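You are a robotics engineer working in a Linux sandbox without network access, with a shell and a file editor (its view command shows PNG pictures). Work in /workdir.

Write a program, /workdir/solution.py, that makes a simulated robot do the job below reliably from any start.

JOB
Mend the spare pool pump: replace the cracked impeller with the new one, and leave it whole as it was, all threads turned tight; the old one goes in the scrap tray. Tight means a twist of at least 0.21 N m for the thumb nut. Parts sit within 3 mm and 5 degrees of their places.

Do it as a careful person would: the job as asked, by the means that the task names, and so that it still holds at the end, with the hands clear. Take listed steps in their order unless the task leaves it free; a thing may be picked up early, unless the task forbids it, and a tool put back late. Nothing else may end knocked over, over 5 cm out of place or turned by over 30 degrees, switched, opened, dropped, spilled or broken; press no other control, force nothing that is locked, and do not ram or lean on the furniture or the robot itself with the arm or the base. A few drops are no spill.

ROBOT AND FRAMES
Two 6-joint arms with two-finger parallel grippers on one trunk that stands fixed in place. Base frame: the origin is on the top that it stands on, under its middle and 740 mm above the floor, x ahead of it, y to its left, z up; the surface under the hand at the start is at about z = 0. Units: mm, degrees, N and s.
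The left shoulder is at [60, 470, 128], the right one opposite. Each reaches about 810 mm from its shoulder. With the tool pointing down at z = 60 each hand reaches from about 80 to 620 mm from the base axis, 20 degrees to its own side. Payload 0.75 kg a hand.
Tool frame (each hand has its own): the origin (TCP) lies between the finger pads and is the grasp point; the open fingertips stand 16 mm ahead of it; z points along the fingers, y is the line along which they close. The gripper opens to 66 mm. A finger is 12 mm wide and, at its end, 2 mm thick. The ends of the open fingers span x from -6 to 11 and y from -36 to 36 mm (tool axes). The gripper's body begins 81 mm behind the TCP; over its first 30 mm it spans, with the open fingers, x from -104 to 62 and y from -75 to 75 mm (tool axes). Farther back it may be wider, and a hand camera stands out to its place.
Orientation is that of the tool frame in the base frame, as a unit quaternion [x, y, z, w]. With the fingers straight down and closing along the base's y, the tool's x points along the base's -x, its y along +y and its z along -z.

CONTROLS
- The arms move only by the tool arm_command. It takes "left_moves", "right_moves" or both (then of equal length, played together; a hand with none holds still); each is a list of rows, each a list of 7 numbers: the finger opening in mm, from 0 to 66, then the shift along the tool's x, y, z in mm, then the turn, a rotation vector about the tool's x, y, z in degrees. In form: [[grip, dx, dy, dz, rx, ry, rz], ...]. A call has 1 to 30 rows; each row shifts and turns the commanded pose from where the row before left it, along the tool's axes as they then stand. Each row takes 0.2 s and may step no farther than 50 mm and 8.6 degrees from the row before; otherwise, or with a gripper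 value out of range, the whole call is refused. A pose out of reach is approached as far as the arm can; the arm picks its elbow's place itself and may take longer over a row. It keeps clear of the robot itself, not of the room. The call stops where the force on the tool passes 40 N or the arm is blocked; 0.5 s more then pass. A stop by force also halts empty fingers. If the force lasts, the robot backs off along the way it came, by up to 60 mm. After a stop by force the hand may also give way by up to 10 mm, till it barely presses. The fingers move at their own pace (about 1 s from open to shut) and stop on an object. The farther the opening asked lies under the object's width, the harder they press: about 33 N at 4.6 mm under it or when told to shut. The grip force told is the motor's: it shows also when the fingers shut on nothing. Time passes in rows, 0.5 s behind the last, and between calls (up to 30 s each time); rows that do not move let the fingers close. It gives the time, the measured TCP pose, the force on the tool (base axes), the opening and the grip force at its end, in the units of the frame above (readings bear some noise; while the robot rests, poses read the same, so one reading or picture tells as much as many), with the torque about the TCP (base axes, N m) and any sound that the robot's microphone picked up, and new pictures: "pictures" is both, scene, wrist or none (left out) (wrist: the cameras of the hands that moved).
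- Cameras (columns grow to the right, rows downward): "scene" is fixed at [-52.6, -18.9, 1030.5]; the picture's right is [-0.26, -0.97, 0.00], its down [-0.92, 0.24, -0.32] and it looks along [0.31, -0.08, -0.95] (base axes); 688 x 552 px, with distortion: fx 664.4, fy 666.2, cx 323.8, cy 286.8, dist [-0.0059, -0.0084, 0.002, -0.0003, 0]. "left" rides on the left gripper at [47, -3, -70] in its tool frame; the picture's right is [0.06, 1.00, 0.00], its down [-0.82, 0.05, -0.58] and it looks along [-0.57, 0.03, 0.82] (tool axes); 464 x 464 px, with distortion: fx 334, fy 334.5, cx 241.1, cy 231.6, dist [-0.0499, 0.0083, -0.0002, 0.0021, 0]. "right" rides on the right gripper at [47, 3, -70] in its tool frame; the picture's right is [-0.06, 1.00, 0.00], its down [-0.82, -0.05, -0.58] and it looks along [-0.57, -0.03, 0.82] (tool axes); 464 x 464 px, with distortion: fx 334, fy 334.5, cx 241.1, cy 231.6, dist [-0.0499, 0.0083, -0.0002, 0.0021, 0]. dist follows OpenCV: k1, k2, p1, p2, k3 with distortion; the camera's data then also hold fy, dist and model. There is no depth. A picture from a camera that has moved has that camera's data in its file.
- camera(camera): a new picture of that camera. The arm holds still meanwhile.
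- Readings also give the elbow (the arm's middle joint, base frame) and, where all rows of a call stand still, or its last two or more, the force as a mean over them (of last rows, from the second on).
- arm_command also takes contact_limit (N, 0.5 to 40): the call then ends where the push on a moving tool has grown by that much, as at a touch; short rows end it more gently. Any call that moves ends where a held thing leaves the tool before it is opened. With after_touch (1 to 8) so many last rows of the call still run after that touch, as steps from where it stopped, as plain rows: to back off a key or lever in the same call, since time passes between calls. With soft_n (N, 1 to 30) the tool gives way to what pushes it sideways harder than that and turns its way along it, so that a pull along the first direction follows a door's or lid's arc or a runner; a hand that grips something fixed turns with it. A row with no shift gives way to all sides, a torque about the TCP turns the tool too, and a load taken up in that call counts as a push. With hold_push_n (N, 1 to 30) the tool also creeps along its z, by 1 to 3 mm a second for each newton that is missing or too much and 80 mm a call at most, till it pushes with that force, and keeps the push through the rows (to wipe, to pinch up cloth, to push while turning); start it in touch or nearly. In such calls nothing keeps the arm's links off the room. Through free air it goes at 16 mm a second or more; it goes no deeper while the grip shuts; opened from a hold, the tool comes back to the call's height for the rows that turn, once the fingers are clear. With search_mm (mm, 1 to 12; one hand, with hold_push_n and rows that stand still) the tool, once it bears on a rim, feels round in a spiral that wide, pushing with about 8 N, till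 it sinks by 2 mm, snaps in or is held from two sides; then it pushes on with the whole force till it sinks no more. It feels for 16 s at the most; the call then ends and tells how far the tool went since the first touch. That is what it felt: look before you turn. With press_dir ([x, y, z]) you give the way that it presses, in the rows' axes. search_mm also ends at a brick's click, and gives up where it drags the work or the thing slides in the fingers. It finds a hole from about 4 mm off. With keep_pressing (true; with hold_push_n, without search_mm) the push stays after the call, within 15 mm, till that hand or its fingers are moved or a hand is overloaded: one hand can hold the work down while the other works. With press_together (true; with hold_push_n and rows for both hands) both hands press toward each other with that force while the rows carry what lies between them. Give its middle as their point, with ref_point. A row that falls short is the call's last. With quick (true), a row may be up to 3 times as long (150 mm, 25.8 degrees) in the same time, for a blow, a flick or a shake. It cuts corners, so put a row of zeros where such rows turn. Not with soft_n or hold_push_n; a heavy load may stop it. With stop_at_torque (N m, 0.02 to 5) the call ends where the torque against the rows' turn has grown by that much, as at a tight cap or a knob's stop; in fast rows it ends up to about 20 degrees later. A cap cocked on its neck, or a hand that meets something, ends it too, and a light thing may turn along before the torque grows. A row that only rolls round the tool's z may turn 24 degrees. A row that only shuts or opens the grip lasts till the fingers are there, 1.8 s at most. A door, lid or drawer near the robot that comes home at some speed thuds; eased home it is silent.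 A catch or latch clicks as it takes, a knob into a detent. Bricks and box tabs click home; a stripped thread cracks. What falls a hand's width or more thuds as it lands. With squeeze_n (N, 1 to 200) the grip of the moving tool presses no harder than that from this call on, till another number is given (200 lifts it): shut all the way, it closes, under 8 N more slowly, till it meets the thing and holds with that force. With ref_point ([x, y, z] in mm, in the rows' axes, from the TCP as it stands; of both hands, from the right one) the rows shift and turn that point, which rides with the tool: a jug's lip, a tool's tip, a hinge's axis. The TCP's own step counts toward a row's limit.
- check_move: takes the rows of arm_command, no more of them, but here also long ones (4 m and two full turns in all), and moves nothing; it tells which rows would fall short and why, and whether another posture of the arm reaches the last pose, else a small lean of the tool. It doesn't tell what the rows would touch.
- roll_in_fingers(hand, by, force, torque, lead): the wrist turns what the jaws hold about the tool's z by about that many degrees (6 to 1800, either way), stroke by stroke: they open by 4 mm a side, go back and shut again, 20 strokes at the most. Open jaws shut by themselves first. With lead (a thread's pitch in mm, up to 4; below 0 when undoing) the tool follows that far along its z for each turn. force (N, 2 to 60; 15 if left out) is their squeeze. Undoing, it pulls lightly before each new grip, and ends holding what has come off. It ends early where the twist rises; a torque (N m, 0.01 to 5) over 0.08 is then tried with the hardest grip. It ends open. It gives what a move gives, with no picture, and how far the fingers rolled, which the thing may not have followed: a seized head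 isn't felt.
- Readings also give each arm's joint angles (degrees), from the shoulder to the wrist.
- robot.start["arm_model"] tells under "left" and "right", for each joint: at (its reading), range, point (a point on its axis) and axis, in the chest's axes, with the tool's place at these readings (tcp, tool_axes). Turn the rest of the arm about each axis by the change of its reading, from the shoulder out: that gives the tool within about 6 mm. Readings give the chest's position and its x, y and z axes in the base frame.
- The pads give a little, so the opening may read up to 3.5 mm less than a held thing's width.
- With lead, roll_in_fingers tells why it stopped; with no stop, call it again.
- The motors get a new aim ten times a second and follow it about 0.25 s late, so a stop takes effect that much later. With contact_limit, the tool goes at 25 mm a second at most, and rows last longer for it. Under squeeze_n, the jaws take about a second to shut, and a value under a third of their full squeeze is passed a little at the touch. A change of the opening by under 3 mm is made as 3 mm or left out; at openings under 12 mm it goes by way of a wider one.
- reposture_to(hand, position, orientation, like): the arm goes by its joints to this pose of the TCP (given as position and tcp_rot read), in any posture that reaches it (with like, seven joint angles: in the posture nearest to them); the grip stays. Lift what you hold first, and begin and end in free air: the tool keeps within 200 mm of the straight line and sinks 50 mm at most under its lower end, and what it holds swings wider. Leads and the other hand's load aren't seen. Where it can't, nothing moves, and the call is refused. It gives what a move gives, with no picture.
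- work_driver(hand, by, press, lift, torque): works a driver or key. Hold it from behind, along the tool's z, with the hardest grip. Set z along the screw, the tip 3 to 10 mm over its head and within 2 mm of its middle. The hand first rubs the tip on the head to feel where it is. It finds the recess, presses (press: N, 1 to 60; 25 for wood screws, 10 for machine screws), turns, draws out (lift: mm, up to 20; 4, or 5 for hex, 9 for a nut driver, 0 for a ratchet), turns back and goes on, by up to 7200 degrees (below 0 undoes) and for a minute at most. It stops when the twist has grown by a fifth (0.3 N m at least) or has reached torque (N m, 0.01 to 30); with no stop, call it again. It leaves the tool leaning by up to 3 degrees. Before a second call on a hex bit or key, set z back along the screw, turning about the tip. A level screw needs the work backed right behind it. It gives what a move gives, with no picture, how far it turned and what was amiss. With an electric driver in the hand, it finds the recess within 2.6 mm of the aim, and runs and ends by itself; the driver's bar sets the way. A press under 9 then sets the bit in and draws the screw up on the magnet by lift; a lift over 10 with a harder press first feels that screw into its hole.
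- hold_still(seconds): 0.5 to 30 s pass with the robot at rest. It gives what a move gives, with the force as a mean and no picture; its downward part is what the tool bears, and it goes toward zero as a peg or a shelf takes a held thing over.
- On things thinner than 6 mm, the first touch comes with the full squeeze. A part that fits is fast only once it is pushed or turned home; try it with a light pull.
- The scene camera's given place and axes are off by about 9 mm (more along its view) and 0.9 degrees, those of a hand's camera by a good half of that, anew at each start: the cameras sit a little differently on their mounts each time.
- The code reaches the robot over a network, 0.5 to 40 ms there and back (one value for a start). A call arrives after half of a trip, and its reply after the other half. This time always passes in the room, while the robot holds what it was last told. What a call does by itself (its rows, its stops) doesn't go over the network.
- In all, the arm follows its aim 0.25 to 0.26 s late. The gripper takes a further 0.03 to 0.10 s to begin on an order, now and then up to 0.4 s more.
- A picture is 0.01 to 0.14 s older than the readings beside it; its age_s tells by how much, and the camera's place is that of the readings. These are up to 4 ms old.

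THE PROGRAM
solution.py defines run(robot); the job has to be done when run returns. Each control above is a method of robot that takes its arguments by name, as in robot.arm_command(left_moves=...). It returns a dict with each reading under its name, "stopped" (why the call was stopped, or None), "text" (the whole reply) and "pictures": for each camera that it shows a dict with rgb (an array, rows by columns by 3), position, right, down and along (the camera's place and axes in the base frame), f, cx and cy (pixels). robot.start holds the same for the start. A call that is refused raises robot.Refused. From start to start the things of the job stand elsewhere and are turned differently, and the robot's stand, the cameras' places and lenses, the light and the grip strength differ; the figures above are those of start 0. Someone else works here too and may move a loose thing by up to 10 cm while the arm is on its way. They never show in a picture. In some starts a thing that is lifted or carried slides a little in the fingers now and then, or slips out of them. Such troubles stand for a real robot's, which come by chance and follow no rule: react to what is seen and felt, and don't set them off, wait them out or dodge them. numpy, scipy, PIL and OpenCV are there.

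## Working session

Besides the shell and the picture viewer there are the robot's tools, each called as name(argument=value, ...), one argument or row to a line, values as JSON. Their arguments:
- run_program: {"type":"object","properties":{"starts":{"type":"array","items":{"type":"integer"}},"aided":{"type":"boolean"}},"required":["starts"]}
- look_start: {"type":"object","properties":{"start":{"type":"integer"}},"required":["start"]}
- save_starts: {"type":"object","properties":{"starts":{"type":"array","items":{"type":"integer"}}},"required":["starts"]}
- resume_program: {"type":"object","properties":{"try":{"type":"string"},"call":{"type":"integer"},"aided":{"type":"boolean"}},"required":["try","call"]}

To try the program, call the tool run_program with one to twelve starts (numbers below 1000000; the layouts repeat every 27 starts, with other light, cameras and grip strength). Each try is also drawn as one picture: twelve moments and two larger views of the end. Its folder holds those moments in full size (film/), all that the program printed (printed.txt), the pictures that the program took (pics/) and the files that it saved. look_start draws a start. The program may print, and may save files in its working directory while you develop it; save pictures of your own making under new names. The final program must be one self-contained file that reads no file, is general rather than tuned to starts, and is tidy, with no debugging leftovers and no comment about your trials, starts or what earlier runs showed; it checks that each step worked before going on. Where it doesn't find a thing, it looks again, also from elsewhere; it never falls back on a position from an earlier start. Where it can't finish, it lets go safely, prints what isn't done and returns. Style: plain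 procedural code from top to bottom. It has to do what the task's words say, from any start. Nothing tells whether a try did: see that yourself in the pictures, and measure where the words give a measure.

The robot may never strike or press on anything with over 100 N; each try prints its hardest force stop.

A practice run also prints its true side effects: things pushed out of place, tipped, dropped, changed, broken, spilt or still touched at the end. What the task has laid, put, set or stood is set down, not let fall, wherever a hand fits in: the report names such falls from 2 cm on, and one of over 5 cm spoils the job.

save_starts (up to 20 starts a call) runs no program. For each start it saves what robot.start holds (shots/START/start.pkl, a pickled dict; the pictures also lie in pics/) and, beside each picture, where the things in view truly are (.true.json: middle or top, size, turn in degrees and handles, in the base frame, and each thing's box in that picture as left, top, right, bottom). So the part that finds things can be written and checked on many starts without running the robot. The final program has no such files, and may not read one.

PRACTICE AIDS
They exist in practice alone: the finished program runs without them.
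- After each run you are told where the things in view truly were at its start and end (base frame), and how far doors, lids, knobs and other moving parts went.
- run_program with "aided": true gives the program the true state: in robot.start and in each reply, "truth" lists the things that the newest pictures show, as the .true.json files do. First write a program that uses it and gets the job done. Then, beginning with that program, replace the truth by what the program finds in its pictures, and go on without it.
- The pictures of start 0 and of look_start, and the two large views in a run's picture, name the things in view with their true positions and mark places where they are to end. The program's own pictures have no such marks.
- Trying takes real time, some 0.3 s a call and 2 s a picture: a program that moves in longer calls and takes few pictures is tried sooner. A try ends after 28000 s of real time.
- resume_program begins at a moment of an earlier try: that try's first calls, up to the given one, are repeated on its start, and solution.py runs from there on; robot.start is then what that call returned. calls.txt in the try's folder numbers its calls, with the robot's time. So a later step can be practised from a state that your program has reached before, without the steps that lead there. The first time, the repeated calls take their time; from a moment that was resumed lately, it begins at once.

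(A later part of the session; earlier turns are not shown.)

```bash
sed -n 1,520p /workdir/solution.py
```

```text
"""Replaces the cracked impeller of the pool pump."""
from itertools import combinations, product

import cv2
import numpy as np
from scipy.ndimage import distance_transform_edt, gaussian_filter, map_coordinates
from scipy.optimize import differential_evolution, least_squares
from scipy.spatial.transform import Rotation

# The arms: links in mm, joints in degrees (the third of the seven read joints is rigid and left out).
SIDE = {"left": 1, "right": -1}
SHOULDER = {h: np.array([60.0, 470.0 * s, 128.0]) for h, s in SIDE.items()}
SENSE = {"left": np.array([-1, 1, 1, -1, 1, -1.0]), "right": np.ones(6)}
UPPER_ARM, FOREARM, HAND, ELBOW_BEND = 305.8, 300.0, 199.65, 11.25
JOINT_LOW = np.array([-170, -100, 30, -100, 5, -171.0])
JOINT_HIGH = np.array([170, 66, 170, 100, 122, 171.0])
JOINT_SLACK = np.array([4, 3, 12, 4, 3, 3.5])
FRICTION = np.array([0.25, 0.58, 0.38, 0.1, 0.15, 0.27])
DOWN = np.diag([-1.0, 1.0, -1.0])
UP = np.array([0.0, 0.0, 1.0])
FINGERTIP = 15.7

ARM = {}
NOW = {}
JOB = {}
PARTS = {}


class Trouble(Exception):
    """A step can't be finished."""


# ---------------------------------------------------------------- kinematics

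def rot_y(angle):
    c, s = np.cos(np.radians(angle)), np.sin(np.radians(angle))
    return np.array([[c, 0, s], [0, 1, 0], [-s, 0, c]])


def rot_z(angle):
    c, s = np.cos(np.radians(angle)), np.sin(np.radians(angle))
    return np.array([[c, -s, 0], [s, c, 0], [0, 0, 1]])


def to_vector(rot):
    return Rotation.from_matrix(rot).as_rotvec(degrees=True)


def to_matrix(vector):
    return Rotation.from_rotvec(vector, degrees=True).as_matrix()


def length(vector):
    return float(np.linalg.norm(vector))


def bearing(vector):
    return float(np.degrees(np.arctan2(vector[1], vector[0])))


def wrap(angle, period=360):
    return (angle + period / 2) % period - period / 2


def at_height(point, z):
    return np.array([point[0], point[1], z], float)


def forward(hand, q):
    a = q * SENSE[hand]
    plane = rot_z(a[0])
    fore = plane @ rot_y(a[1] + a[2])
    rot = fore @ rot_z(a[3]) @ rot_y(a[4]) @ rot_z(a[5])
    upper = (plane @ rot_y(a[1] + ELBOW_BEND))[:, 2]
    return SHOULDER[hand] + UPPER_ARM * upper + FOREARM * fore[:, 2] + HAND * rot[:, 2], rot


def inverse(hand, point, rot):
    """The elbow-up joints for a pose; a pose too far away gives the stretched arm."""
    w = point - HAND * rot[:, 2] - SHOULDER[hand]
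    c = np.clip((w @ w - UPPER_ARM ** 2 - FOREARM ** 2) / (2 * UPPER_ARM * FOREARM), -1, 1)
    bend = np.arccos(c)
    lean = np.arctan2(np.hypot(w[0], w[1]), w[2]) - np.arctan2(FOREARM * np.sin(bend), UPPER_ARM + FOREARM * c)
    arm = [bearing(w), np.degrees(lean) - ELBOW_BEND, np.degrees(bend) + ELBOW_BEND]
    m = (rot_z(arm[0]) @ rot_y(arm[1] + arm[2])).T @ rot
    wrist = [np.arctan2(m[1, 2], m[0, 2]), np.arccos(np.clip(m[2, 2], -1, 1)), np.arctan2(m[2, 1], -m[2, 0])]
    return np.r_[arm, np.degrees(wrist)] * SENSE[hand]


def joints_for(hand, point, rot):
    """The joint readings at which the hand truly has this pose."""
    return inverse(hand, point - ARM[hand]["shift"], rot) - ARM[hand]["offset"]


def reaches(hand, point, rot, margin=0.0):
    """Whether a pose lies in the range that plans keep to."""
    q = joints_for(hand, point, rot)
    return bool(np.all(q >= JOINT_LOW + margin) and np.all(q <= JOINT_HIGH - margin / 3))


def possible(path):
    return bool(np.all(path >= JOINT_LOW - JOINT_SLACK) and np.all(path <= np.minimum(JOINT_HIGH + JOINT_SLACK, 176)))


def read_pose(hand):
    return np.array(NOW[hand + "_position"], float), Rotation.from_quat(NOW[hand + "_tcp_rot"]).as_matrix()


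def read_joints(hand):
    coarse = np.delete(np.array(NOW[hand + "_joint angles"], float), 2)
    fine = inverse(hand, *read_pose(hand))
    return fine if np.abs(fine - coarse).max() < 2 else coarse


def pose_of(hand, q):
    point, rot = forward(hand, q + ARM[hand]["offset"])
    return point + ARM[hand]["shift"], rot


def true_pose(hand):
    return pose_of(hand, read_joints(hand))


def planned_pose(hand):
    return pose_of(hand, ARM[hand]["q"])


def lag(hand):
    """How far the hand is held off its planned place."""
    return true_pose(hand)[0] - planned_pose(hand)[0]


def facing(hand, point, tilt=0.0, turn=0.0):
    """Fingers down and leaning away from the shoulder by tilt, the whole then turned about the vertical."""
    return rot_z(bearing(point - SHOULDER[hand]) + turn) @ rot_y(-tilt) @ DOWN


def sag(q):
    """How far each joint's aim has to lead it to bear the arm's weight."""
    tool = 0.08 * np.sin(np.radians(q[1] + q[2] + q[4]))
    fore = 0.45 * np.sin(np.radians(q[1] + q[2])) + tool
    upper = 0.75 * np.sin(np.radians(q[1] + ELBOW_BEND)) + fore
    return np.array([0, -1.37 * upper, -1.05 * fore, 0, -3 * tool - 0.1, 0])


# ---------------------------------------------------------------- motion

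def call(robot, control, **arguments):
    reply = getattr(robot, control)(**arguments)
    NOW.update({key: value for key, value in reply.items() if key != "pictures"})
    return reply


def adopt_pose(hand, slack=None):
    """Takes up where a control that moves by itself, or a stop, has left the arm."""
    arm, q = ARM[hand], read_joints(hand)
    arm["q"] = q
    if slack is None:
        arm["lean"] = np.zeros(6)
        arm["aim"] = forward(hand, q + sag(q) + arm["bias"])
    else:
        arm["aim"] = read_pose(hand)


def play(robot, hand, path, grips=None, rest=0, **options):
    """Takes the joints through path, a row for each, with the aims led by sag and friction."""
    if not possible(path):
        raise Trouble("a place is out of the %s arm's reach" % hand)
    arm = ARM[hand]
    rows, states = [], []
    (point, rot), last, lean = arm["aim"], arm["q"], arm["lean"]
    for i, q in enumerate(path):
        lean = np.clip(lean + (q - last) / 0.04, -1, 1)
        aim = forward(hand, q + sag(q) + FRICTION * lean + arm["bias"])
        shift, turn = aim[0] - point, to_vector(rot.T @ aim[1])
        parts = int(max(length(shift) / 49, length(turn) / 8.4)) + 1
        if length(shift) < 0.15 and length(turn[:2]) < 0.15 and abs(turn[2]) > 8:
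            shift, turn, parts = np.zeros(3), turn * [0, 0, 1], int(abs(turn[2]) / 23.9) + 1
        grip = arm["grip"] if grips is None else grips[i]
        for _ in range(parts):
            row = np.round(np.r_[grip, rot.T @ shift / parts, turn / parts], 1)
            rows.append([float(value) for value in row])
            point, rot = point + rot @ row[1:4], rot @ to_matrix(row[4:])
            states.append(((point, rot), q, lean))
        last = q
    arm["grip"] = rows[-1][0]
    rows += [[arm["grip"], 0, 0, 0, 0, 0, 0]] * rest
    states += states[-1:] * rest
    pictures = options.pop("pictures", None)
    calls = (len(rows) + 29) // 30
    for part in np.array_split(np.arange(len(rows)), calls):
        if pictures and part[-1] == len(rows) - 1:
            options["pictures"] = pictures
        reply = call(robot, "arm_command", **{hand + "_moves": [rows[i] for i in part]}, **options)
        if reply["stopped"]:
            adopt_pose(hand, slack=True)
            break
        arm["aim"], arm["q"], arm["lean"] = states[part[-1]]
        if "out of reach" in reply["text"]:
            adopt_pose(hand)
    return reply


def joint_path(hand, start, goal, step=40.0):
    """Joint settings from start to goal that ease in and out, none farther apart than a row allows."""
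    for count in range(1, 200):
        shares = np.linspace(0, 1, count + 1)
        path = [start + (goal - start) * s for s in 0.6 * shares + 0.4 * (3 * shares ** 2 - 2 * shares ** 3)]
        poses = [forward(hand, q) for q in path]
        if all(length(b[0] - a[0]) <= step and length(to_vector(a[1].T @ b[1])) <= 7.5
               for a, b in zip(poses, poses[1:])):
            break
    return path[1:]


def straight_path(hand, start, goal, step):
    turn = to_vector(start[1].T @ goal[1])
    count = int(max(length(goal[0] - start[0]) / step, length(turn) / 7)) + 1
    return [joints_for(hand, start[0] + (goal[0] - start[0]) * s, start[1] @ to_matrix(turn * s))
            for s in np.linspace(0, 1, count + 1)[1:]]


def glide(robot, hand, point, rot, step=15.0, **options):
    """Moves the hand in a straight line."""
    return play(robot, hand, straight_path(hand, planned_pose(hand), (point, rot), step), **options)


def shift_by(robot, hand, shift, step=15.0, **options):
    point, rot = planned_pose(hand)
    return glide(robot, hand, point + shift, rot, step, **options)


def swing(robot, hand, point, rot, **options):
    """Moves the hand through free air by its joints."""
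    return play(robot, hand, joint_path(hand, ARM[hand]["q"], joints_for(hand, point, rot)), **options)


def settle(robot, hand, point, rot, within=0.6, tries=6):
    """In free air, corrects the aim until the hand has the pose; gives the distance that is left."""
    arm, goal = ARM[hand], joints_for(hand, point, rot)
    for attempt in range(tries + 1):
        q = read_joints(hand)
        arm["bias"] = np.clip(arm["bias"] + (arm["q"] - q) * (0.7 if attempt == 0 else 0.4), -4, 4)
        arm["q"] = q
        now, now_rot = true_pose(hand)
        miss = max(length((now - point) * [1, 1, 0.5]), length(to_vector(now_rot.T @ rot)) * 0.7)
        if miss < within or attempt == tries:
            return miss
        play(robot, hand, [np.where(np.abs(goal - q) > 0.04, goal, q)], rest=1)


def set_grip(robot, hand, opening, **options):
    ARM[hand]["grip"] = float(opening)
    return call(robot, "arm_command", **{hand + "_moves": [[float(opening), 0, 0, 0, 0, 0, 0]]}, **options)


def opening(hand):
    return NOW[hand + "_grip_width"]


def start_arms(robot):
    NOW.update(robot.start)
    for hand in SIDE:
        ARM[hand] = {"offset": np.zeros(6), "shift": np.zeros(3), "mount": np.zeros(6), "bias": np.zeros(6),
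                     "grip": 66.0}
        adopt_pose(hand)


# ---------------------------------------------------------------- cameras

def make_view(picture, hand=None):
    """A picture with its camera's data; that of a hand also with the arm's readings and corrections."""
    u, _, vt = np.linalg.svd(np.array([picture["right"], picture["down"], picture["along"]], float).T)
    view = {"rgb": np.asarray(picture["rgb"]), "at": np.array(picture["position"], float), "rot": u @ vt,
            "lens": np.array([[picture["f"], 0, picture["cx"]], [0, picture.get("fy", picture["f"]), picture["cy"]],
                              [0, 0, 1]], float),
            "dist": np.array(picture.get("dist", np.zeros(5)), float), "hand": hand}
    if hand:
        view["q"], view["opening"] = read_joints(hand), opening(hand)
        point, rot = forward(hand, view["q"])
        view["read_at"], view["read_rot"] = rot.T @ (view["at"] - point), rot.T @ view["rot"]
        view = corrected(view, ARM[hand]["offset"], ARM[hand]["shift"], ARM[hand]["mount"])
    return view


def corrected(view, offset, shift, mount):
    point, rot = forward(view["hand"], view["q"] + offset)
    return dict(view, tcp=point + shift, tool=rot, at=point + shift + rot @ (view["read_at"] + mount[:3]),
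                rot=rot @ to_matrix(mount[3:]) @ view["read_rot"])


def look(robot, hand):
    """A picture from a hand at rest."""
    return make_view(set_grip(robot, hand, ARM[hand]["grip"], pictures="wrist")["pictures"][hand], hand)


def project(view, points):
    local = (np.asarray(points, float) - view["at"]) @ view["rot"]
    depth = np.maximum(local[..., 2], 1e-3)
    x, y = np.clip(local[..., 0] / depth, -2, 2), np.clip(local[..., 1] / depth, -2, 2)
    k1, k2, p1, p2, k3 = view["dist"]
    r2 = x * x + y * y
    radial = 1 + r2 * (k1 + r2 * (k2 + r2 * k3))
    bent = np.stack([x * radial + 2 * p1 * x * y + p2 * (r2 + 2 * x * x),
                     y * radial + p1 * (r2 + 2 * y * y) + 2 * p2 * x * y], -1)
    return bent * np.diag(view["lens"])[:2] + view["lens"][:2, 2]


def rays(view, pixels):
    flat = cv2.undistortPoints(np.array(pixels, float).reshape(-1, 1, 2), view["lens"], view["dist"])[:, 0]
    return np.c_[flat, np.ones(len(flat))] @ view["rot"].T


def on_level(view, pixels, z):
    """Where the pixels' rays meet the level z."""
    ray = rays(view, pixels) if len(pixels) else np.zeros((0, 3))
    return view["at"] + ray * ((z - view["at"][2]) / np.minimum(ray[:, 2:], -1e-3))


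def sample(image, pixels):
    return map_coordinates(image, [pixels[..., 1], pixels[..., 0]], order=1, mode="nearest")


def inside(view, pixels, border=2):
    rows, columns = view["rgb"].shape[:2]
    return np.all((pixels >= border) & (pixels <= [columns - 1 - border, rows - 1 - border]), -1)


def brightness(view):
    return view["rgb"].astype(np.float32).mean(2)


def redness(view):
    rgb = cv2.GaussianBlur(view["rgb"].astype(np.float32), (0, 0), 0.7)
    return (rgb[..., 0] - np.maximum(rgb[..., 1], rgb[..., 2])) / (rgb[..., 0] + 25)


def red_patches(view, z):
    """The pixels at the middle of the red patches that would be of a nut's size on the level z."""
    _, _, stats, middles = cv2.connectedComponentsWithStats((redness(view) > 0.33).astype(np.uint8))
    areas = stats[:, 4] * ((on_level(view, middles, z) - view["at"]) @ view["rot"][:, 2] / view["lens"][0, 0]) ** 2
    return middles[(areas > 250) & (areas < 1800)]


def nut_holes(view):
    """The pixels at the middle of the holes in the red nuts' tops."""
    red = gaussian_filter(view["rgb"][..., 0].astype(np.float32) - view["rgb"][..., 1:].max(2), 0.6)
    filled = cv2.morphologyEx(red, cv2.MORPH_CLOSE, cv2.getStructuringElement(cv2.MORPH_ELLIPSE, (31, 31)))
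    count, labels, stats, _ = cv2.connectedComponentsWithStats(((red < 0.6 * filled) & (filled > 45)).astype(np.uint8))
    is_red, found = redness(view) > 0.33, []
    for label in range(1, count):
        left, top, width, height, area = stats[label]
        if not 12 < area < 700 or max(width, height) > 32:
            continue
        hole = cv2.dilate((labels == label).astype(np.uint8), np.ones((5, 5), np.uint8))
        ring = cv2.dilate(hole, np.ones((5, 5), np.uint8)) > hole
        level = np.median(red[ring])
        if is_red[ring].mean() < 0.97 or np.percentile(red[ring], 4) < 0.75 * level or \
                not inside(view, np.array([[left, top], [left + width, top + height]]), 3).all():
            continue
        weight = np.clip((0.85 * level - red) / (0.3 * level), 0, 1) * hole
        rows, columns = np.nonzero(weight)
        found.append(np.average(np.c_[columns, rows], axis=0, weights=weight[rows, columns]))
    return np.array(found).reshape(-1, 2)


# ---------------------------------------------------------------- calibration

STUD_SPACING, NUT_TOP = 45.6, 211.0


def studs(centre, yaw, z):
    corners = STUD_SPACING * np.array([[-1, 1, 0], [1, 1, 0], [1, -1, 0], [-1, -1, 0]])
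    return at_height(centre, z) + corners @ rot_z(yaw).T


def finger_corner(side, width):
    return np.array([-1.52, side * (width / 2 - 0.1), FINGERTIP])


def finger_corners(views):
    """The pixels of the open fingertips' far corners, from the outline that all views have in common."""
    view = views[0]
    grey = gaussian_filter(np.log(np.max([brightness(v) for v in views], axis=0) + 15), 0.7)
    slope = np.gradient(grey)
    found = []
    for side in (-1, 1):
        corner = finger_corner(side, view["opening"])
        tip, inner = corner + [10, 0, 0], corner + [-3.5, 0.8 * side, -25]
        pixels = project(view, view["tcp"] + np.array([corner, tip, inner]) @ view["tool"].T)
        edges = []
        for end in pixels[1:]:
            along = (end - pixels[0]) / length(end - pixels[0])
            outward = np.array([along[1], -along[0]]) * np.sign(-side * along[1])
            edges.append((pixels[0] + np.linspace(0.15, 0.8, 16)[:, None] * (end - pixels[0]), outward))
        shifts = np.stack(np.meshgrid(np.arange(-60, 61), np.arange(-60, 61)), -1).reshape(-1, 2)
        scores = []
        for points, outward in edges:
            rise = gaussian_filter(slope[1] * outward[0] + slope[0] * outward[1], 1.5)
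            scores.append(np.sqrt(np.maximum(sample(rise, points + shifts[:, None]), 0)).mean(1))
        shift = shifts[np.argmax(scores[0] * scores[1])]
        lines = []
        for points, outward in edges:
            steps = np.arange(-7, 7.01, 0.25)
            profile = sample(np.exp(grey), (points + shift)[:, None] + steps[:, None] * outward)
            low, high = profile[:, :4].mean(1, keepdims=True), profile[:, -4:].mean(1, keepdims=True)
            share = np.clip(((profile - low) / np.maximum(high - low, 1) - 0.25) / 0.5, 0, 1)
            crossing = points + shift + (7.125 - 0.25 * share.sum(1))[:, None] * outward
            dx, dy, x, y = cv2.fitLine(crossing.astype(np.float32), cv2.DIST_L1, 0, 1e-3, 1e-3).ravel()
            lines.append(np.cross([x, y, 1], [x + dx, y + dy, 1.0]))
        meeting = np.cross(*lines)
        found.append(meeting[:2] / meeting[2])
    return np.array(found)


def viewing_pose(hand, target, tilt, turn, distance, above=0.14):
    """A pose from which the target shows in the upper half of the picture, clear of the fingers."""
    rot = facing(hand, target, tilt) @ rot_z(turn)
    sight = rot @ (np.array([-0.57, 0, 0.82]) + above * np.array([0.82, 0, 0.58]))
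    return target - distance * sight / length(sight) - rot @ [47, 0, -70], rot


def look_from(robot, hand, target, tilt, turn, distance, lowest):
    """A picture of the target, with the hand tilted further if the arm needs that; None if it is out of reach."""
    for extra in np.arange(0, 50, 2.5):
        point, rot = viewing_pose(hand, target, tilt + extra, turn * SIDE[hand], distance)
        point[2] = max(point[2], lowest)
        if reaches(hand, point, rot, 2):
            travel(robot, hand, point, rot, lowest)
            return look(robot, hand)
    return None


def overhead_pose(hand, spot, z):
    """A pose from which the camera looks straight down, over the spot or as near to it as the arm gets."""
    for share in np.linspace(1, 0.3, 36):
        point = at_height(SHOULDER[hand][:2] + share * (spot[:2] - SHOULDER[hand][:2]), z)
        rot = facing(hand, point, 35) @ rot_z(160 * SIDE[hand])
        if reaches(hand, point, rot, 2):
            break
    return point, rot


def find_pump(robot, hand):
    """Looks down from place after place for red nuts at three corners of their square; gives the view, the
    square's middle and its turn."""
    spots = [np.array([x, y * SIDE[hand]], float) for x, y in ((300, 60), (400, 180), (200, -60), (420, -60), (220, 250))]
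    for spot in ([JOB["pump"]] if "pump" in JOB else []) + spots:
        swing(robot, hand, *overhead_pose(hand, spot, 390))
        view = look(robot, hand)
        view["holes"] = red_patches(view, NUT_TOP - 3)
        found = on_level(view, view["holes"], NUT_TOP)
        for one, other in combinations(found, 2):
            centre, yaw = at_height((one + other) / 2, 0), wrap(bearing(one - other) - 45, 90)
            if np.sum(np.linalg.norm(found[:, None] - studs(centre, yaw, NUT_TOP), axis=2).min(0) < 16) >= 3:
                return view, centre, yaw
    raise Trouble("the %s hand's camera doesn't find the pump" % hand)


def paired(view, nuts, slack, gate):
    """Which nuts a view's holes belong to, if all of them may be off together by slack; and their pixels."""
    gaps = nuts - on_level(view, view["holes"], NUT_TOP)[:, None]
    shifts = sorted([np.zeros(3)] + [gap for gap in gaps.reshape(-1, 3) if length(gap) < slack], key=length)
    gaps = max((np.linalg.norm(gaps - shift, axis=2) for shift in shifts), key=lambda rest: np.sum(rest < gate))
    near = gaps.min(1) < gate
    return gaps.argmin(1)[near], view["holes"][near]


def fit_arm(hand, views, corners, pump_known):
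    """Fits the joints' offsets, the camera's mount and the pump's place to the nuts and fingertips seen."""
    arm = ARM[hand]
    spread = np.r_[1, 0.4, 0.5, 3, 1.5, 3, [6] * 3, [6] * 3, [0.5] * 3, [1e-3 if pump_known else 200] * 3]

    def model(x):
        nuts = studs(JOB["pump"] + [x[15], x[16], 0], JOB["yaw"] + x[17], NUT_TOP)
        return [corrected(view, x[:6], x[6:9], x[9:15]) for view in views], nuts

    def misses(x, pairs):
        seen, nuts = model(x)
        out = [(project(view, nuts[which]) - pixels).ravel() for view, (which, pixels) in zip(seen, pairs)]
        if corners is not None:
            tips = np.array([finger_corner(side, views[0]["opening"]) for side in (-1, 1)])
            out.append((project(seen[0], seen[0]["tcp"] + tips @ seen[0]["tool"].T) - corners).ravel())
        return np.concatenate(out + [0.3 * x / spread])

    x = np.r_[arm["offset"], arm["shift"], arm["mount"], 0, 0, 0]
    for slack, gate, scale in ((100 if len(views) == 1 else 60, 20, 8), (0, 12, 1), (0, 3, 0.4)):
        seen, nuts = model(x)
        pairs = [paired(view, nuts, slack, gate) for view in seen]
        x = least_squares(misses, x, args=(pairs,), loss="soft_l1", f_scale=scale, x_scale=np.minimum(spread, 5)).x
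    count = sum(len(which) for which, _ in pairs)
    rest = misses(x, pairs)[:-len(x)]
    arm["offset"], arm["shift"], arm["mount"] = x[:6], x[6:9], x[9:15]
    JOB["pump"], JOB["yaw"] = JOB["pump"] + [x[15], x[16], 0], JOB["yaw"] + x[17]
    return count, float(np.median(np.abs(rest))) if count else 99.0


def calibrate(robot, hand):
    """Looks at the four nuts from several sides and learns where this hand and its camera truly are; gives the
    views."""
    arm, pump_known = ARM[hand], "housing" in PARTS
    arm["offset"], arm["shift"], arm["mount"] = np.zeros(6), np.zeros(3), np.zeros(6)
    view, centre, yaw = find_pump(robot, hand)
    if not pump_known:
        JOB["pump"], JOB["yaw"] = centre, yaw
    fit_arm(hand, [view], None, pump_known)
    views = [dict(view, holes=nut_holes(view))]
    for station in ((10, 110, 220), (22, 55, 190), (0, 35, 175), (28, 0, 180), (0, -35, 175), (22, -55, 190),
                    (5, -100, 190), (10, 0, 200), (5, 90, 180)):
        view = look_from(robot, hand, at_height(JOB["pump"], NUT_TOP), *station, 270)
        if view:
            views.append(dict(view, holes=nut_holes(view)))
        if len(views) in (2, 4):
            fit_arm(hand, views, None, pump_known)
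    count, rest = fit_arm(hand, views, finger_corners(views), pump_known)
    if count < 14 or rest > 0.8:
        raise Trouble("the %s hand's camera can't make out the nuts" % hand)
    return [corrected(view, arm["offset"], arm["shift"], arm["mount"]) for view in views]

# ---------------------------------------------------------------- the parts and how they are seen
```

```bash
sed -n 520,1080p /workdir/solution.py
```

```text
# ---------------------------------------------------------------- the parts and how they are seen

def ring(radius, z, centre=(0, 0), start=0, end=360):
    angles = np.radians(np.linspace(start, end, int(max(radius * (end - start) / 150, 14)), endpoint=False))
    return at_height(centre, z) + radius * np.c_[np.cos(angles), np.sin(angles), 0 * angles]


def line(start, end):
    return np.linspace(start, end, int(length(np.subtract(end, start)) / 3) + 2)


def vane_edge(side):
    radii = np.linspace(15, 37.5, 13)
    angles = np.radians(115.7 - 2.57 * (radii - 25) - 0.0016 * (radii - 25) ** 2)
    middle = np.c_[radii * np.cos(angles), radii * np.sin(angles), np.full(len(radii), 12.2)]
    normal = np.cross(np.gradient(middle, axis=0), UP)
    return middle + 1.5 * side * normal / np.linalg.norm(normal, axis=1, keepdims=True)


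def repeated(curves, count):
    return [curve @ rot_z(360 * i / count).T for i in range(count) for curve in curves]


def shape(name, curves, solids, **facts):
    """A kind of part, from its foot's middle: its edges and its upright cylinders (x, y, radius, top)."""
    tangents = np.concatenate([np.gradient(curve, axis=0, edge_order=2) for curve in curves])
    solids = np.array(solids, float)
    return dict(facts, name=name, points=np.concatenate(curves), solids=solids, height=solids[:, 3].max(),
                tangents=tangents / np.linalg.norm(tangents, axis=1, keepdims=True),
                radius=(np.hypot(solids[:, 0], solids[:, 1]) + solids[:, 2]).max())


# period: the turn after which its edges look the same; fits: that after which it fits its seat again;
# grip, width: the height and width of its hold; foot, entry: its foot's height when seated and when it first
# meets its guides; likeness: the agreement from which a match counts.
BOSSES = STUD_SPACING * np.array([[-1, 1], [1, 1], [1, -1], [-1, -1]])
NUT = shape("nut", [ring(14.6, 19, end=180), ring(14.6, 19, start=180), ring(3.2, 19)], [(0, 0, 14.6, 19)],
            period=1, fits=1, grip=15, width=29, foot=192, entry=202, likeness=0.3)
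IMPELLER = shape("impeller", [ring(9.5, 31.3), ring(11.55, 29.2), ring(40.1, 3.1)]
                 + repeated([vane_edge(-1), vane_edge(1)], 6), [(0, 0, 40.1, 3.1), (0, 0, 11.55, 29.2)],
                 period=60, fits=60, grip=24, width=23, foot=142, entry=163, likeness=0.42)
DIFFUSER = shape("diffuser", [ring(14.85, 46.3), ring(19.7, 46.3), ring(46, 25.9)]
                 + repeated([line((25, side, 28.5), (42, side, 28.5)) for side in (-0.9, 0.9)], 12),
                 [(0, 0, 46, 25.9), (0, 0, 19.7, 46.3)],
                 period=30, fits=360, grip=40, width=40, foot=138, entry=160, likeness=0.3)
HOUSING = shape("housing", [ring(15.9, 86), ring(23.8, 86)]
                + repeated([ring(54.4, 53.7, start=-34, end=36), ring(3.65, 53.7, BOSSES[1]),
                            ring(8.8, 53.7, BOSSES[1], -80, 170)], 4),
                [(0, 0, 54.4, 53.7), (0, 0, 23.8, 86), (-66, 0, 17, 49)] + [(x, y, 8.8, 53.7) for x, y in BOSSES],
                period=90, fits=360, grip=69, width=48, foot=138, entry=202, likeness=0.3)
HOUSING_SKIN = np.concatenate([ring(52, 2)[::3], ring(52, 52)[::3], ring(22, 84)[::2], ring(22, 70)[::3]]
                              + [ring(6.5, z, boss)[::3] for boss in BOSSES for z in (2, 52)]
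                              + [ring(15, 0) @ rot_y(90).T + [-79, 0, 32]])
TRAY = shape("tray", repeated([line((half, -52, 30), (half, 52, 30)) for half in (62, 65)], 4), [(0, 0, 86, 30)],
             period=90, grip=30, likeness=0.6)


def tones(view):
    """The picture with its dark tones stretched."""
    return np.sqrt(view["rgb"].astype(np.float32) + 6)


def edge_fields(image, blur, clear=True):
    """Two fields that hold the edges' strength (0 to 1) times the cosine and the sine of twice their direction."""
    dy, dx = np.gradient(image, axis=(0, 1))
    weight = (clear / ((dx * dx + dy * dy).sum(2) + 0.06)).astype(np.float32)
    return [cv2.GaussianBlur(field.sum(2) * weight, (0, 0), blur) for field in (dy * dy - dx * dx, -2 * dx * dy)]


def behind_fingers(view, points):
    """Which points the hand's own fingers hide or touch in the picture."""
    camera = (view["at"] - view["tcp"]) @ view["tool"]
    ray = (points - view["at"]) @ view["tool"]
    hidden = np.zeros(points.shape[:-1], bool)
    for back in (-1, 2, 6, 11, 17, 24, 32, 41, 50, 60):
        share = (FINGERTIP - back - camera[2]) / np.maximum(ray[..., 2], 1e-3)
        x, y = camera[0] + share * ray[..., 0], np.abs(camera[1] + share * ray[..., 1]) - view["opening"] / 2
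        hidden |= (share < 1.05) & (y > -1) & (y < 5 + 0.36 * back) & (x > -3.5 - 0.36 * back) & (x < 11 + 0.4 * back)
    return hidden


def in_sight(view, kind, at, rot):
    """Which of a part's edge points the picture shows."""
    points = at + kind["points"] @ rot.T
    seen = inside(view, project(view, points), 5) & ~behind_fingers(view, points)
    ray = (view["at"] - at) @ rot - kind["points"]
    for x, y, radius, top in kind["solids"]:
        rise = (top - kind["points"][:, 2]) / ray[:, 2]
        nearest = np.sum(([x, y] - kind["points"][:, :2]) * ray[:, :2], 1) / (np.sum(ray[:, :2] ** 2, 1) + 1e-9)
        passing = kind["points"][:, :2] + np.clip(nearest, 0, np.maximum(rise, 0))[:, None] * ray[:, :2] - [x, y]
        seen &= (rise < 1e-4) | (np.linalg.norm(passing, axis=1) > radius - 0.1)
    return seen


def flattened(view, image, at, rot, half, cell):
    """The image as it lies on a square round a point, with the mask of what the picture shows of it."""
    steps = cell * np.arange(-half, half + 1)
    points = at + steps[None, :, None] * rot[:, 0] + steps[:, None, None] * rot[:, 1]
    pixels = project(view, points).astype(np.float32)
    coarse = points[::4, ::4]
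    ahead = (coarse - view["at"]) @ view["rot"][:, 2] > 0.6 * np.linalg.norm(coarse - view["at"], axis=2)
    clear = np.repeat(np.repeat(ahead & ~behind_fingers(view, coarse), 4, 0), 4, 1)[:len(steps), :len(steps)]
    return cv2.remap(image, pixels[..., 0], pixels[..., 1], cv2.INTER_LINEAR), clear & inside(view, pixels)


def match(view, kind, at, rot, within, turns, taken=()):
    """Slides and turns a part's outline in its plane, not onto the taken places; gives the best agreement
    (0 to 1), place and rotation."""
    cell = 1.0 if within < 40 else 1.4
    size, span = int(kind["radius"] / cell) + 3, int(within / cell)
    blur = 0.45 * cell * view["lens"][0, 0] / length(at + rot[:, 2] * kind["height"] - view["at"])
    image, scores = cv2.GaussianBlur(tones(view), (0, 0), max(blur, 0.5)), np.zeros((len(turns), 2 * span + 1, 2 * span + 1))
    for z in np.unique(kind["points"][:, 2]):
        flat, clear = flattened(view, image, at + z * rot[:, 2], rot, size + span, cell)
        fields, level = edge_fields(flat, 0.5, clear), kind["points"][:, 2] == z
        for score, turn in zip(scores, turns):
            spots = np.round(kind["points"][level] @ rot_z(turn).T / cell).astype(int) + size
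            angles = 2 * (np.arctan2(kind["tangents"][level, 1], kind["tangents"][level, 0]) + np.radians(turn))
            for field, share in zip(fields, (np.cos(angles), np.sin(angles))):
                pattern = np.zeros((2 * size + 1, 2 * size + 1), np.float32)
                np.add.at(pattern, (spots[:, 1], spots[:, 0]), share)
                score += cv2.matchTemplate(field, pattern, cv2.TM_CCORR)
    columns, rows = np.meshgrid(*[cell * np.arange(-span, span + 1)] * 2)
    for x, y, _ in [(place - at) @ rot for place in taken]:
        scores[:, np.hypot(columns - x, rows - y) < 25] = 0
    turn, row, column = np.unravel_index(scores.argmax(), scores.shape)
    return (scores.max() / len(kind["points"]), at + cell * rot @ [column - span, row - span, 0],
            rot @ rot_z(turns[turn]))


def edge_gaps(view, image, kind, at, rot, window):
    """For the edge points in sight: the nearest edge in the picture, the way across it and its strength."""
    seen = np.flatnonzero(in_sight(view, kind, at, rot))
    points = at + kind["points"][seen] @ rot.T
    pixels = project(view, points)
    along = project(view, points + 0.1 * kind["tangents"][seen] @ rot.T) - pixels
    across = along[:, ::-1] * [1, -1] / np.linalg.norm(along, axis=1, keepdims=True)
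    steps = np.arange(-2 * window - 1, 2 * window + 1.01, 0.5)
    probes = pixels[:, None] + steps[:, None] * across[:, None]
    slope = np.linalg.norm([np.gradient(sample(image[..., c], probes), 0.5, axis=1) for c in range(3)], axis=0)
    before, here, after = slope[:, :-2], slope[:, 1:-1], slope[:, 2:]
    merit = np.where((here >= before) & (here > after), np.sqrt(here) * np.exp(-0.5 * (steps[1:-1] / window) ** 2), 0)
    best = np.arange(len(seen)), merit.argmax(1)
    offset = steps[1:-1][best[1]] + 0.25 * (after[best] - before[best]) / np.maximum(
        2 * here[best] - before[best] - after[best], 1e-6)
    strength = np.where(merit[best] > 0, here[best] ** 2 / (here[best] ** 2 + 0.04), 0)
    return seen, pixels + np.clip(offset, steps[0], steps[-1])[:, None] * across, across, strength


def refine(view, kind, at, rot, axes, spread):
    """Fits a part's pose to the picture's edges. It may shift along and turn about the axes by about spread;
    also gives the share of its outline in sight that lies on edges."""
    image, x = cv2.GaussianBlur(tones(view), (0, 0), 0.8), np.zeros(6)
    pivot = at + kind["grip"] * rot[:, 2]
    per_mm = view["lens"][0, 0] / length(pivot - view["at"])

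    def pose(x):
        turned = to_matrix(axes @ x[3:]) @ rot
        return pivot + axes @ x[:3] - kind["grip"] * turned[:, 2], turned

    def gaps(x, seen, edges, across):
        moved, turned = pose(x)
        return np.sum((project(view, moved + kind["points"][seen] @ turned.T) - edges) * across, 1)

    def misses(x, seen, edges, across, strength):
        return np.r_[gaps(x, seen, edges, across) * strength, x / spread]

    for window in (1.2, 1.0, 0.7, 0.5, 0.4):
        found = edge_gaps(view, image, kind, *pose(x), max(window * per_mm, 1.0))
        if len(found[0]) < 12:
            return at, rot, 0.0
        x = least_squares(misses, x, args=found, loss="cauchy", f_scale=max(0.4 * window * per_mm, 0.5),
                          x_scale=np.minimum(spread, 1), max_nfev=8).x
    return *pose(x), float(np.mean((np.abs(gaps(x, *found[:3])) < max(0.35 * per_mm, 0.8)) * found[3]))


def track(view, kind, at, rot):
    """The pose of a part between the fingers, which may have slid or swung from the supposed one, and the share
    of its outline that lies on edges. From so near, a nut's and the housing's spin doesn't show."""
    spins = kind not in (NUT, HOUSING)
    spread, turns = np.array([3, 1.5, 3, 1, 3, 3 if spins else 0.01]), np.arange(-6, 7, 3) if spins else [0]
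    axes = np.c_[np.cross(view["tool"][:, 1], -rot[:, 2]), view["tool"][:, 1], -rot[:, 2]]
    best = refine(view, kind, at, rot, axes, spread)
    for slides, swings in (([0], [0]), ([0, 4, 8, 12], [-16, -8, 0, 8, 16])):
        starts = [(at + kind["grip"] * (rot - turned)[:, 2] - slide * UP, turned) for slide in slides
                  for turned in [to_matrix(swing * view["tool"][:, 1]) @ rot for swing in swings]]
        for _, place, turned in sorted((match(view, kind, *start, 8, turns) for start in starts), key=lambda m: -m[0])[:4]:
            found = refine(view, kind, place, turned, axes, spread)
            if found[2] > best[2] + 0.03:
                best = found
        if best[2] > 0.72:
            break
    return best


def pose_on_pump(views, kind):
    """The pose of a housing or diffuser that lies anyhow on the pump, leaning outward, and its agreement with the
    views: its edges have to lie on theirs, and the housing's skin on their dark patches."""
    fields = [edge_fields(cv2.GaussianBlur(tones(view), (0, 0), 1.0), 2.0) for view in views]
    lights = [cv2.threshold(brightness(view).astype(np.uint8), 0, 1, cv2.THRESH_OTSU)[1] for view in views]
    lights = [gaussian_filter(light.astype(np.float32), 1.5) for light in lights]

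    def poses(x):
        heading, tilt, spin, out, aside, z = x.reshape(6, -1)
        toward = Rotation.from_euler("z", heading[:, None], degrees=True)
        rot = Rotation.from_euler("ZYZ", np.c_[heading, tilt, spin - heading], degrees=True).as_matrix()
        return JOB["pump"] + toward.apply(np.c_[out + 1.6 * tilt, aside, z]) - kind["height"] / 2 * rot[..., 2], rot

    def misfit(x, lift):
        at, rot = poses(x)
        edges, onward, skin = [at[:, None] + points @ rot.transpose(0, 2, 1) for points in
                               (kind["points"][::3], (kind["points"] + kind["tangents"])[::3], HOUSING_SKIN)]
        total = 0
        for view, (cosine, sine), light in zip(views, fields, lights):
            pixels = project(view, edges)
            along = project(view, onward) - pixels
            angles = 2 * np.arctan2(along[..., 1], along[..., 0])
            agreement = sample(cosine, pixels) * np.cos(angles) + sample(sine, pixels) * np.sin(angles)
            total -= np.mean(agreement * inside(view, pixels), 1)
            if kind is HOUSING:
                pixels = project(view, skin)
                total += 2 * np.mean(sample(light, pixels) * inside(view, pixels), 1)
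        return total / len(views) - lift * x[5]

    def best_of(middles, reach, lift):
        results = [differential_evolution(misfit, np.c_[np.subtract(middle, reach), np.add(middle, reach)], (lift,),
                                          maxiter=200, popsize=15, tol=0, atol=0.004, polish=False,
                                          updating="deferred", vectorized=True) for middle in middles]
        return min(results, key=lambda result: result.fun)

    quarters = range(0, 360, 90)
    rough = best_of([(heading + 45, 35, spin, 0, 0, 200) for heading in quarters for spin in quarters],
                    (60, 35, 60, 35, 35, 50), 0.002 * (kind is HOUSING))
    fine = best_of([rough.x + [0, 0, spin, 0, 0, 0] for spin in quarters], (12, 8, 12, 12, 12, 8), 0)
    at, rot = poses(fine.x)
    return at[0], rot[0], -fine.fun


# ---------------------------------------------------------------- room to move

MAP_CELL, MAP_HALF = 5.0, 130
MAP = np.stack(np.meshgrid(*[MAP_CELL * np.arange(-MAP_HALF, MAP_HALF + 1)] * 2), -1)
CLEAR_HEIGHT, OVER_ALL = 262.0, 320.0
PAD = np.array([3.5, 0, 7.0])


def map_table(view):
    """Marks where a view shows bare table, which is its commonest light colour."""
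    flat, clear = flattened(view, cv2.medianBlur(view["rgb"], 5), np.zeros(3), np.eye(3), MAP_HALF, MAP_CELL)
    colour = np.log(flat + 8.0) @ np.array([[1, 0, -1], [1, -2, 1], [1 / 3] * 3]).T
    light = clear & (colour[..., 2] > np.percentile(colour[clear, 2], 75) - 0.5)
    bare = clear & np.all(np.abs(colour - np.median(colour[light], 0)) < [0.075, 0.06, 0.45], -1)
    JOB["bare"] = JOB.get("bare", False) | (cv2.morphologyEx(bare.astype(np.uint8), cv2.MORPH_OPEN, np.ones((7, 7))) > 0)
    JOB["seen"] = JOB.get("seen", False) | clear


def finish_map():
    """Works out how far each spot is from the bare table's border, and from things that have no model."""
    known, bare = np.zeros(MAP.shape[:2], bool), JOB["bare"].copy()
    for x, y, radius, _ in obstacles():
        known |= np.linalg.norm(MAP - [x, y], axis=2) < radius + 12
    bare |= np.linalg.norm(MAP - PARTS["new impeller"]["at"][:2], axis=2) < IMPELLER["radius"] + 15
    strange = cv2.morphologyEx((JOB["seen"] & ~bare & ~known).astype(np.uint8), cv2.MORPH_OPEN, np.ones((8, 8)))
    JOB["free"] = MAP_CELL * distance_transform_edt(cv2.morphologyEx(bare.astype(np.uint8), cv2.MORPH_CLOSE, np.ones((3, 3))))
    JOB["strange"] = MAP_CELL * distance_transform_edt(strange == 0)


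def on_map(name, points):
    return sample(JOB[name], points[..., :2] / MAP_CELL + MAP_HALF)


def obstacles(*skipped):
    """The pump, the robot's stand and the parts on the table as upright cylinders (x, y, radius, top)."""
    fixed = [(*JOB["pump"][:2], 88, 145), (*JOB["pump"][:2], 78, 215), (0, 0, 40, 900)]
    fixed += [(*shoulder[:2], *size) for shoulder in SHOULDER.values() for size in ((110, 30), (60, 220))]
    fixed += JOB.get("blocked", [])
    return np.array(fixed + [(*part["at"][:2], part["kind"]["radius"], part["kind"]["height"])
                             for name, part in PARTS.items() if part["where"] == "table" and name not in skipped])


def arm_balls(hand, point, rot, width):
    """Balls (x, y, z, radius) that hold the open fingers, the gripper, its camera, the wrist and the forearm."""
    balls = np.array([(4, side * (width / 2 + out), z, radius) for side in (-1, 1)
                      for out, z, radius in ((2, 10, 7), (5, -8, 14), (8, -40, 28))]
                     + [(0, y, -91, 27) for y in (-56, -19, 19, 56)] + [(0, 0, z, 42) for z in (-130, -170, -210)]
                     + [(53, 0, -81, 20), (-50, 0, -118, 44), (-90, 0, -118, 44)], float)
    a = inverse(hand, point, rot) * SENSE[hand]
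    back = -(rot_z(a[0]) @ rot_y(a[1] + a[2]))[:, 2]
    forearm = point - HAND * rot[:, 2] + np.outer([60, 120, 180, 240], back)
    return np.r_[np.c_[point + balls[:, :3] @ rot.T, balls[:, 3]], np.c_[forearm, [36] * 4]]


def raised(hand, point, rot, z):
    """The pose at the height z over a point, leaned outward as far as the arm needs."""
    across = np.cross(point - SHOULDER[hand], UP)
    for lean in np.arange(0, 60, 1.5):
        leaned = to_matrix(across / length(across) * lean) @ rot
        if reaches(hand, at_height(point, z), leaned, -3):
            return at_height(point, z), leaned
    raise Trouble("a place is out of the %s arm's reach" % hand)


def ascent(hand, point, rot, z, step=30.0):
    """The poses on the way straight up to the height z."""
    return [raised(hand, point, rot, level)
            for level in np.linspace(point[2], z, int(np.ceil(max(z - point[2], 0) / step)) + 1)[1:]]


def rise(robot, hand, height, step=8.0):
    point, rot = planned_pose(hand)
    return play(robot, hand, [joints_for(hand, *pose) for pose in ascent(hand, point, rot, point[2] + height, step)])


def clear_height(kind):
    """How high the hand carries a part of this kind."""
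    return max(CLEAR_HEIGHT, 228.0 + kind["grip"])


def awkwardness(hand, name, point, rot, *skipped):
    """Grows as the hand, at a part on the table or on its way up from there, comes near other things."""
    kind = PARTS[name]["kind"]
    if not (reaches(hand, point, rot, 6) and reaches(hand, point + 40 * UP, rot, 2)):
        return np.inf
    try:
        poses = [(point, rot)] + ascent(hand, point, rot, clear_height(kind), 90)
    except Trouble:
        return np.inf
    balls, things = np.concatenate([arm_balls(hand, *pose, kind["width"] + 16) for pose in poses]), obstacles(name, *skipped)
    aside = np.maximum(np.linalg.norm(balls[:, None, :2] - things[:, :2], axis=2) - things[:, 2], 0)
    room = (np.hypot(aside, np.maximum(balls[:, None, 2] - things[:, 3], 0)) - balls[:, 3:]).min()
    low = balls[balls[:, 2] - balls[:, 3] < 270]
    strange = (on_map("strange", low) + 0.15 * low[:, 2] - low[:, 3]).min()
    return (max(30 - room, 0) / 8) ** 2 + (max(40 - strange, 0) / 14) ** 2


def travel(robot, hand, point, rot, clear=CLEAR_HEIGHT):
    """Goes straight up to the clear height, across, and straight down to the pose."""
    up, down = ascent(hand, *planned_pose(hand), clear), ascent(hand, point, rot, clear)[::-1] + [(point, rot)]
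    up, down = [joints_for(hand, *pose) for pose in up], [joints_for(hand, *pose) for pose in down]
    if play(robot, hand, up + joint_path(hand, (up or [ARM[hand]["q"]])[-1], down[0]) + down[1:])["stopped"]:
        raise Trouble("the %s hand was stopped on its way" % hand)


def go_home(robot, hand):
    home = np.array([300.0, 470 * SIDE[hand], 330])
    if length(planned_pose(hand)[0] - home) > 40:
        travel(robot, hand, home, DOWN)


def other(hand):
    return "right" if hand == "left" else "left"


# ---------------------------------------------------------------- holds and places

def hold_for(kind, heading, tilt, pad=PAD):
    """A part's pose in the tool's frame, for fingers that lean by tilt toward a heading of the part."""
    rot = (rot_z(heading) @ rot_y(-tilt) @ DOWN).T
    return pad - kind["grip"] * rot[:, 2], rot


def tool_for(at, rot, hold):
    """The tool's pose at which a held part has this pose."""
    tool = rot @ hold[1].T
    return at - tool @ hold[0], tool


def turned_to(hand, at, rot, hold, turn=0.0, period=1e-6):
    """A part's pose, spun by whole periods so that the hand is turned from its outward heading by about turn."""
    off = wrap(bearing(-tool_for(at, rot, hold)[1][:, 0]) - bearing(at - SHOULDER[hand]) - turn)
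    return at, rot_z(wrap(off, period) - off) @ rot


def seat_strain(hand, name, hold):
    """How badly a hold suits the way between the part's seat and the end of its guides."""
    kind = PARTS[name]["kind"]
    at, rot = turned_to(hand, *PARTS[name]["seat"], hold, period=kind["fits"])
    point, tool = tool_for(at, rot, hold)
    if not (reaches(hand, point, tool, 4) and reaches(hand, point + (kind["entry"] + 14 - kind["foot"]) * UP, tool, 4)):
        return np.inf
    if kind is IMPELLER and tool[2, 2] > -np.cos(np.radians(17)):
        return np.inf
    return (wrap(bearing(-tool[:, 0]) - bearing(at - SHOULDER[hand])) / 25) ** 2


def best_hold(hand, name, to_seat):
    """The hold by which a hand best takes a part from where it is, and how awkward that is."""
    part, best = PARTS[name], (np.inf, None)
    tilts, pad = (0, 5, 10, 15, 20, 25, 30), PAD
    if part["kind"] is NUT and to_seat:
        tilt, pad, _ = nut_grip(hand, name)
        tilts, to_seat = (tilt,), False
    outward = bearing(part["at"] - SHOULDER[hand]) - bearing(part["rot"][:, 0])
    for tilt in tilts:
        for turn in sorted(range(-170, 171, 10), key=abs):
            hold, cost = hold_for(part["kind"], outward + turn, tilt, pad), tilt / 6 + abs(turn) / 120
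            if cost < best[0] and (to_seat or part["where"] == "pump"):
                cost += seat_strain(hand, name, hold)
            if cost < best[0] and part["where"] != "pump":
                cost += awkwardness(hand, name, *tool_for(part["at"], part["rot"], hold))
            if cost < best[0]:
                best = cost, hold
    return best


def best_turn(hand, name, at, *skipped):
    """The upright pose at a spot in which the held part is best set down, and how awkward that is."""
    hold = PARTS[name]["hold"]
    poses = [(abs(turn) / 120, turned_to(hand, at, np.eye(3), hold, turn)) for turn in range(-150, 151, 25)]
    return min(((cost + awkwardness(hand, name, *tool_for(*pose, hold), *skipped), pose) for cost, pose in poses),
               key=lambda choice: choice[0])


def parking_place(hand, name, taker):
    """A pose on the bare table for the held part, apart from all else, where the taker can get it again.
    Small parts go into small gaps, and the ground that both hands reach stays free where it can."""
    radius, things = PARTS[name]["kind"]["radius"], obstacles(name)
    spots = MAP[::2, ::2].reshape(-1, 2)
    gaps = np.linalg.norm(spots[:, None] - things[:, :2], axis=2) - things[:, 2] - radius
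    room = np.minimum(on_map("free", spots) + 10 - radius, gaps.min(1))
    reach = {one: np.linalg.norm(spots - SHOULDER[one][:2], axis=1) for one in SIDE}
    cost = (np.maximum(40 - room, 0) / 15) ** 2 + room / 150 + np.linalg.norm(spots - JOB["pump"][:2], axis=1) / 300
    cost += (np.maximum(175 - np.linalg.norm(spots, axis=1), 0) / 25) ** 2 + (np.maximum(110 - spots[:, 0], 0) / 25) ** 2
    cost += (np.maximum(190 - np.linalg.norm(spots - JOB["pump"][:2], axis=1), 0) / 20) ** 2
    for one in {hand, taker}:
        cost += (np.maximum(reach[one] - (470 if hand == taker else 530), 0) / 25) ** 2 + (np.maximum(240 - reach[one], 0) / 25) ** 2
    cost += 1.0 * (hand == taker) * (reach[other(hand)] < 560 + radius)
    best = (np.inf, None)
    for i in np.argsort(np.where(room > 15, cost, np.inf))[:150]:
        if cost[i] < best[0] - 0.2 and room[i] > 15:
            extra, pose = best_turn(hand, name, at_height(spots[i], 0))
            best = min(best, (cost[i] + extra, pose), key=lambda choice: choice[0])
    if best[0] > 60:
        raise Trouble("there is no room to put down the " + name)
    return best[1]


# ---------------------------------------------------------------- finding parts

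SURVEY = [(190, 40), (340, 150), (200, 270), (330, 430)]


def add_part(name, kind, where, at=(0, 0, 0), yaw=0.0):
    PARTS[name] = {"kind": kind, "where": where, "at": np.array(at, float), "rot": rot_z(yaw)}
    if where == "pump":
        PARTS[name]["seat"] = PARTS[name]["at"], PARTS[name]["rot"]


def sight(view, name, within, around=None):
    """Looks for a standing part near its last known place, or round another, and for a part on the pump all
    along its guides; takes the pose, if it is there."""
    part, kind = PARTS[name], PARTS[name]["kind"]
    at, rot = part["at"] if around is None else at_height(around, 0), rot_z(bearing(part["rot"][:, 0]))
    taken = [one["at"] for one in PARTS.values() if one is not part and one["kind"] is kind and one["where"] == "table"]
    if kind is NUT and around is not None:
        spots = [at_height(spot, 0) for spot in on_level(view, red_patches(view, 16), 16)]
        spots = [spot for spot in spots if on_map("free", spot[None])[0] > 0 and all(length(spot - t) > 20 for t in taken)]
        if not spots:
            return False
        at, within = min(spots, key=lambda spot: length(spot - part["at"])), 8
    count, places = max(int(kind["period"] / 3.7), 1), [at]
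    if part["where"] == "pump":
        places, within = [at_height(part["seat"][0], z) for z in np.arange(kind["foot"], kind["entry"] + 4, 3)], 4
    turns = wrap(np.arange(count) * kind["period"] / count, kind["period"])
    score, at, rot = max((match(view, kind, place, rot, within, turns, taken) for place in places), key=lambda m: m[0])
    lean = 0.01 if kind is NUT or around is not None else 0.5
    at, rot, quality = refine(view, kind, at, rot, np.eye(3), np.array([2, 2, 1.5, lean, lean, 0.01 if kind is NUT else 3]))
    if score < kind["likeness"] or quality < 0.5 or (kind is NUT and not is_red(view, at, rot)):
        return False
    part["at"], part["rot"] = at, rot
    return True


def is_red(view, at, rot):
    points = at + ring(9, 19) @ rot.T
    return np.median(sample(redness(view), project(view, points))) > 0.3


def turn_to_pipe(views, part):
    """Spins the housing's supposed pose by quarter turns, so that its pipe lies where the views are darkest."""
    shades = np.full((len(views), 4), 0.4)
    for row, view in zip(shades, views):
        green = view["rgb"][..., 1].astype(np.float32)
        for quarter in range(4):
            points = np.array([(-x, y, 40) for x in (68, 74) for y in (-6, 0, 6)]) @ rot_z(90 * quarter).T
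            points = part["at"] + points @ part["rot"].T
            pixels = project(view, points)
            if inside(view, pixels).all() and not behind_fingers(view, points).any():
                row[quarter] = sample(green, pixels).mean() / np.percentile(green, 75)
    part["rot"] = part["rot"] @ rot_z(90 * int(shades.mean(0).argmin()))


def look_down(robot, hand, spot):
    """A picture of the table round a spot, which shows beyond the fingers."""
    go_home(robot, other(hand))
    ARM[hand]["grip"] = 66.0
    toward = SHOULDER[hand][:2] - spot[:2]
    travel(robot, hand, *overhead_pose(hand, spot[:2] + toward / length(toward) * min(70, length(toward) - 220), 320))
    return look(robot, hand)


def survey(robot, hand):
    """Maps this hand's side of the table and looks there for the new impeller and the tray."""
    for x, y in SURVEY:
        travel(robot, hand, *overhead_pose(hand, np.array([x, y * SIDE[hand]], float), 320))
        view = look(robot, hand)
        map_table(view)
        for name, part in PARTS.items():
            if part["where"] == "lost" and sight(view, name, 260, view["at"]):
                part["where"] = "table"


def nearer_hand(spot):
    return "left" if spot[1] > 0 else "right"


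def search(robot, name):
    """Looks for a part from above: round its last known place, then all over the table."""
    part = PARTS[name]
    last, first = part["at"][:2], nearer_hand(part["at"])
    spots = [(first, last + shift) for shift in ([0, 0], [70, 70], [-70, -70], [70, -70], [-70, 70])]
    spots += [(hand, np.array([x, y * SIDE[hand]], float)) for hand in (first, other(first))
              for x, y in ((200, -20), (400, -20), (420, 220), (220, 200), (400, 420))]
    for hand, spot in spots:
        view = look_down(robot, hand, spot)
        if sight(view, name, 260, view["at"]):
            if part["kind"] is HOUSING:
                turn_to_pipe([view], part)
            part["where"] = "table"
            return
    raise Trouble("the %s can't be found" % name)


# ---------------------------------------------------------------- taking and putting down

def lose(name, why):
    PARTS[name]["where"] = "lost"
    raise Trouble("the %s %s" % (name, why))


def holds(hand, name):
    return -3.3 < opening(hand) - PARTS[name]["kind"]["width"] < 3 and ARM[hand]["grip"] == 0


def held_pose(hand, name):
    point, tool = true_pose(hand)
    at, rot = PARTS[name]["hold"]
    return point + tool @ at, tool @ rot


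def over(hand, name, hold):
    """The pose in which the fingertips are clear above a part."""
    part, kind = PARTS[name], PARTS[name]["kind"]
    point, tool = tool_for(part["at"], part["rot"], hold)
    return raised(hand, point, tool, point[2] + kind["height"] - kind["grip"] + 22)


def hover(robot, hand, name, hold):
    """Brings the open fingers above a part's supposed place; tells whether it is there."""
    go_home(robot, other(hand))
    ARM[hand]["grip"] = PARTS[name]["kind"]["width"] + 15.0
```

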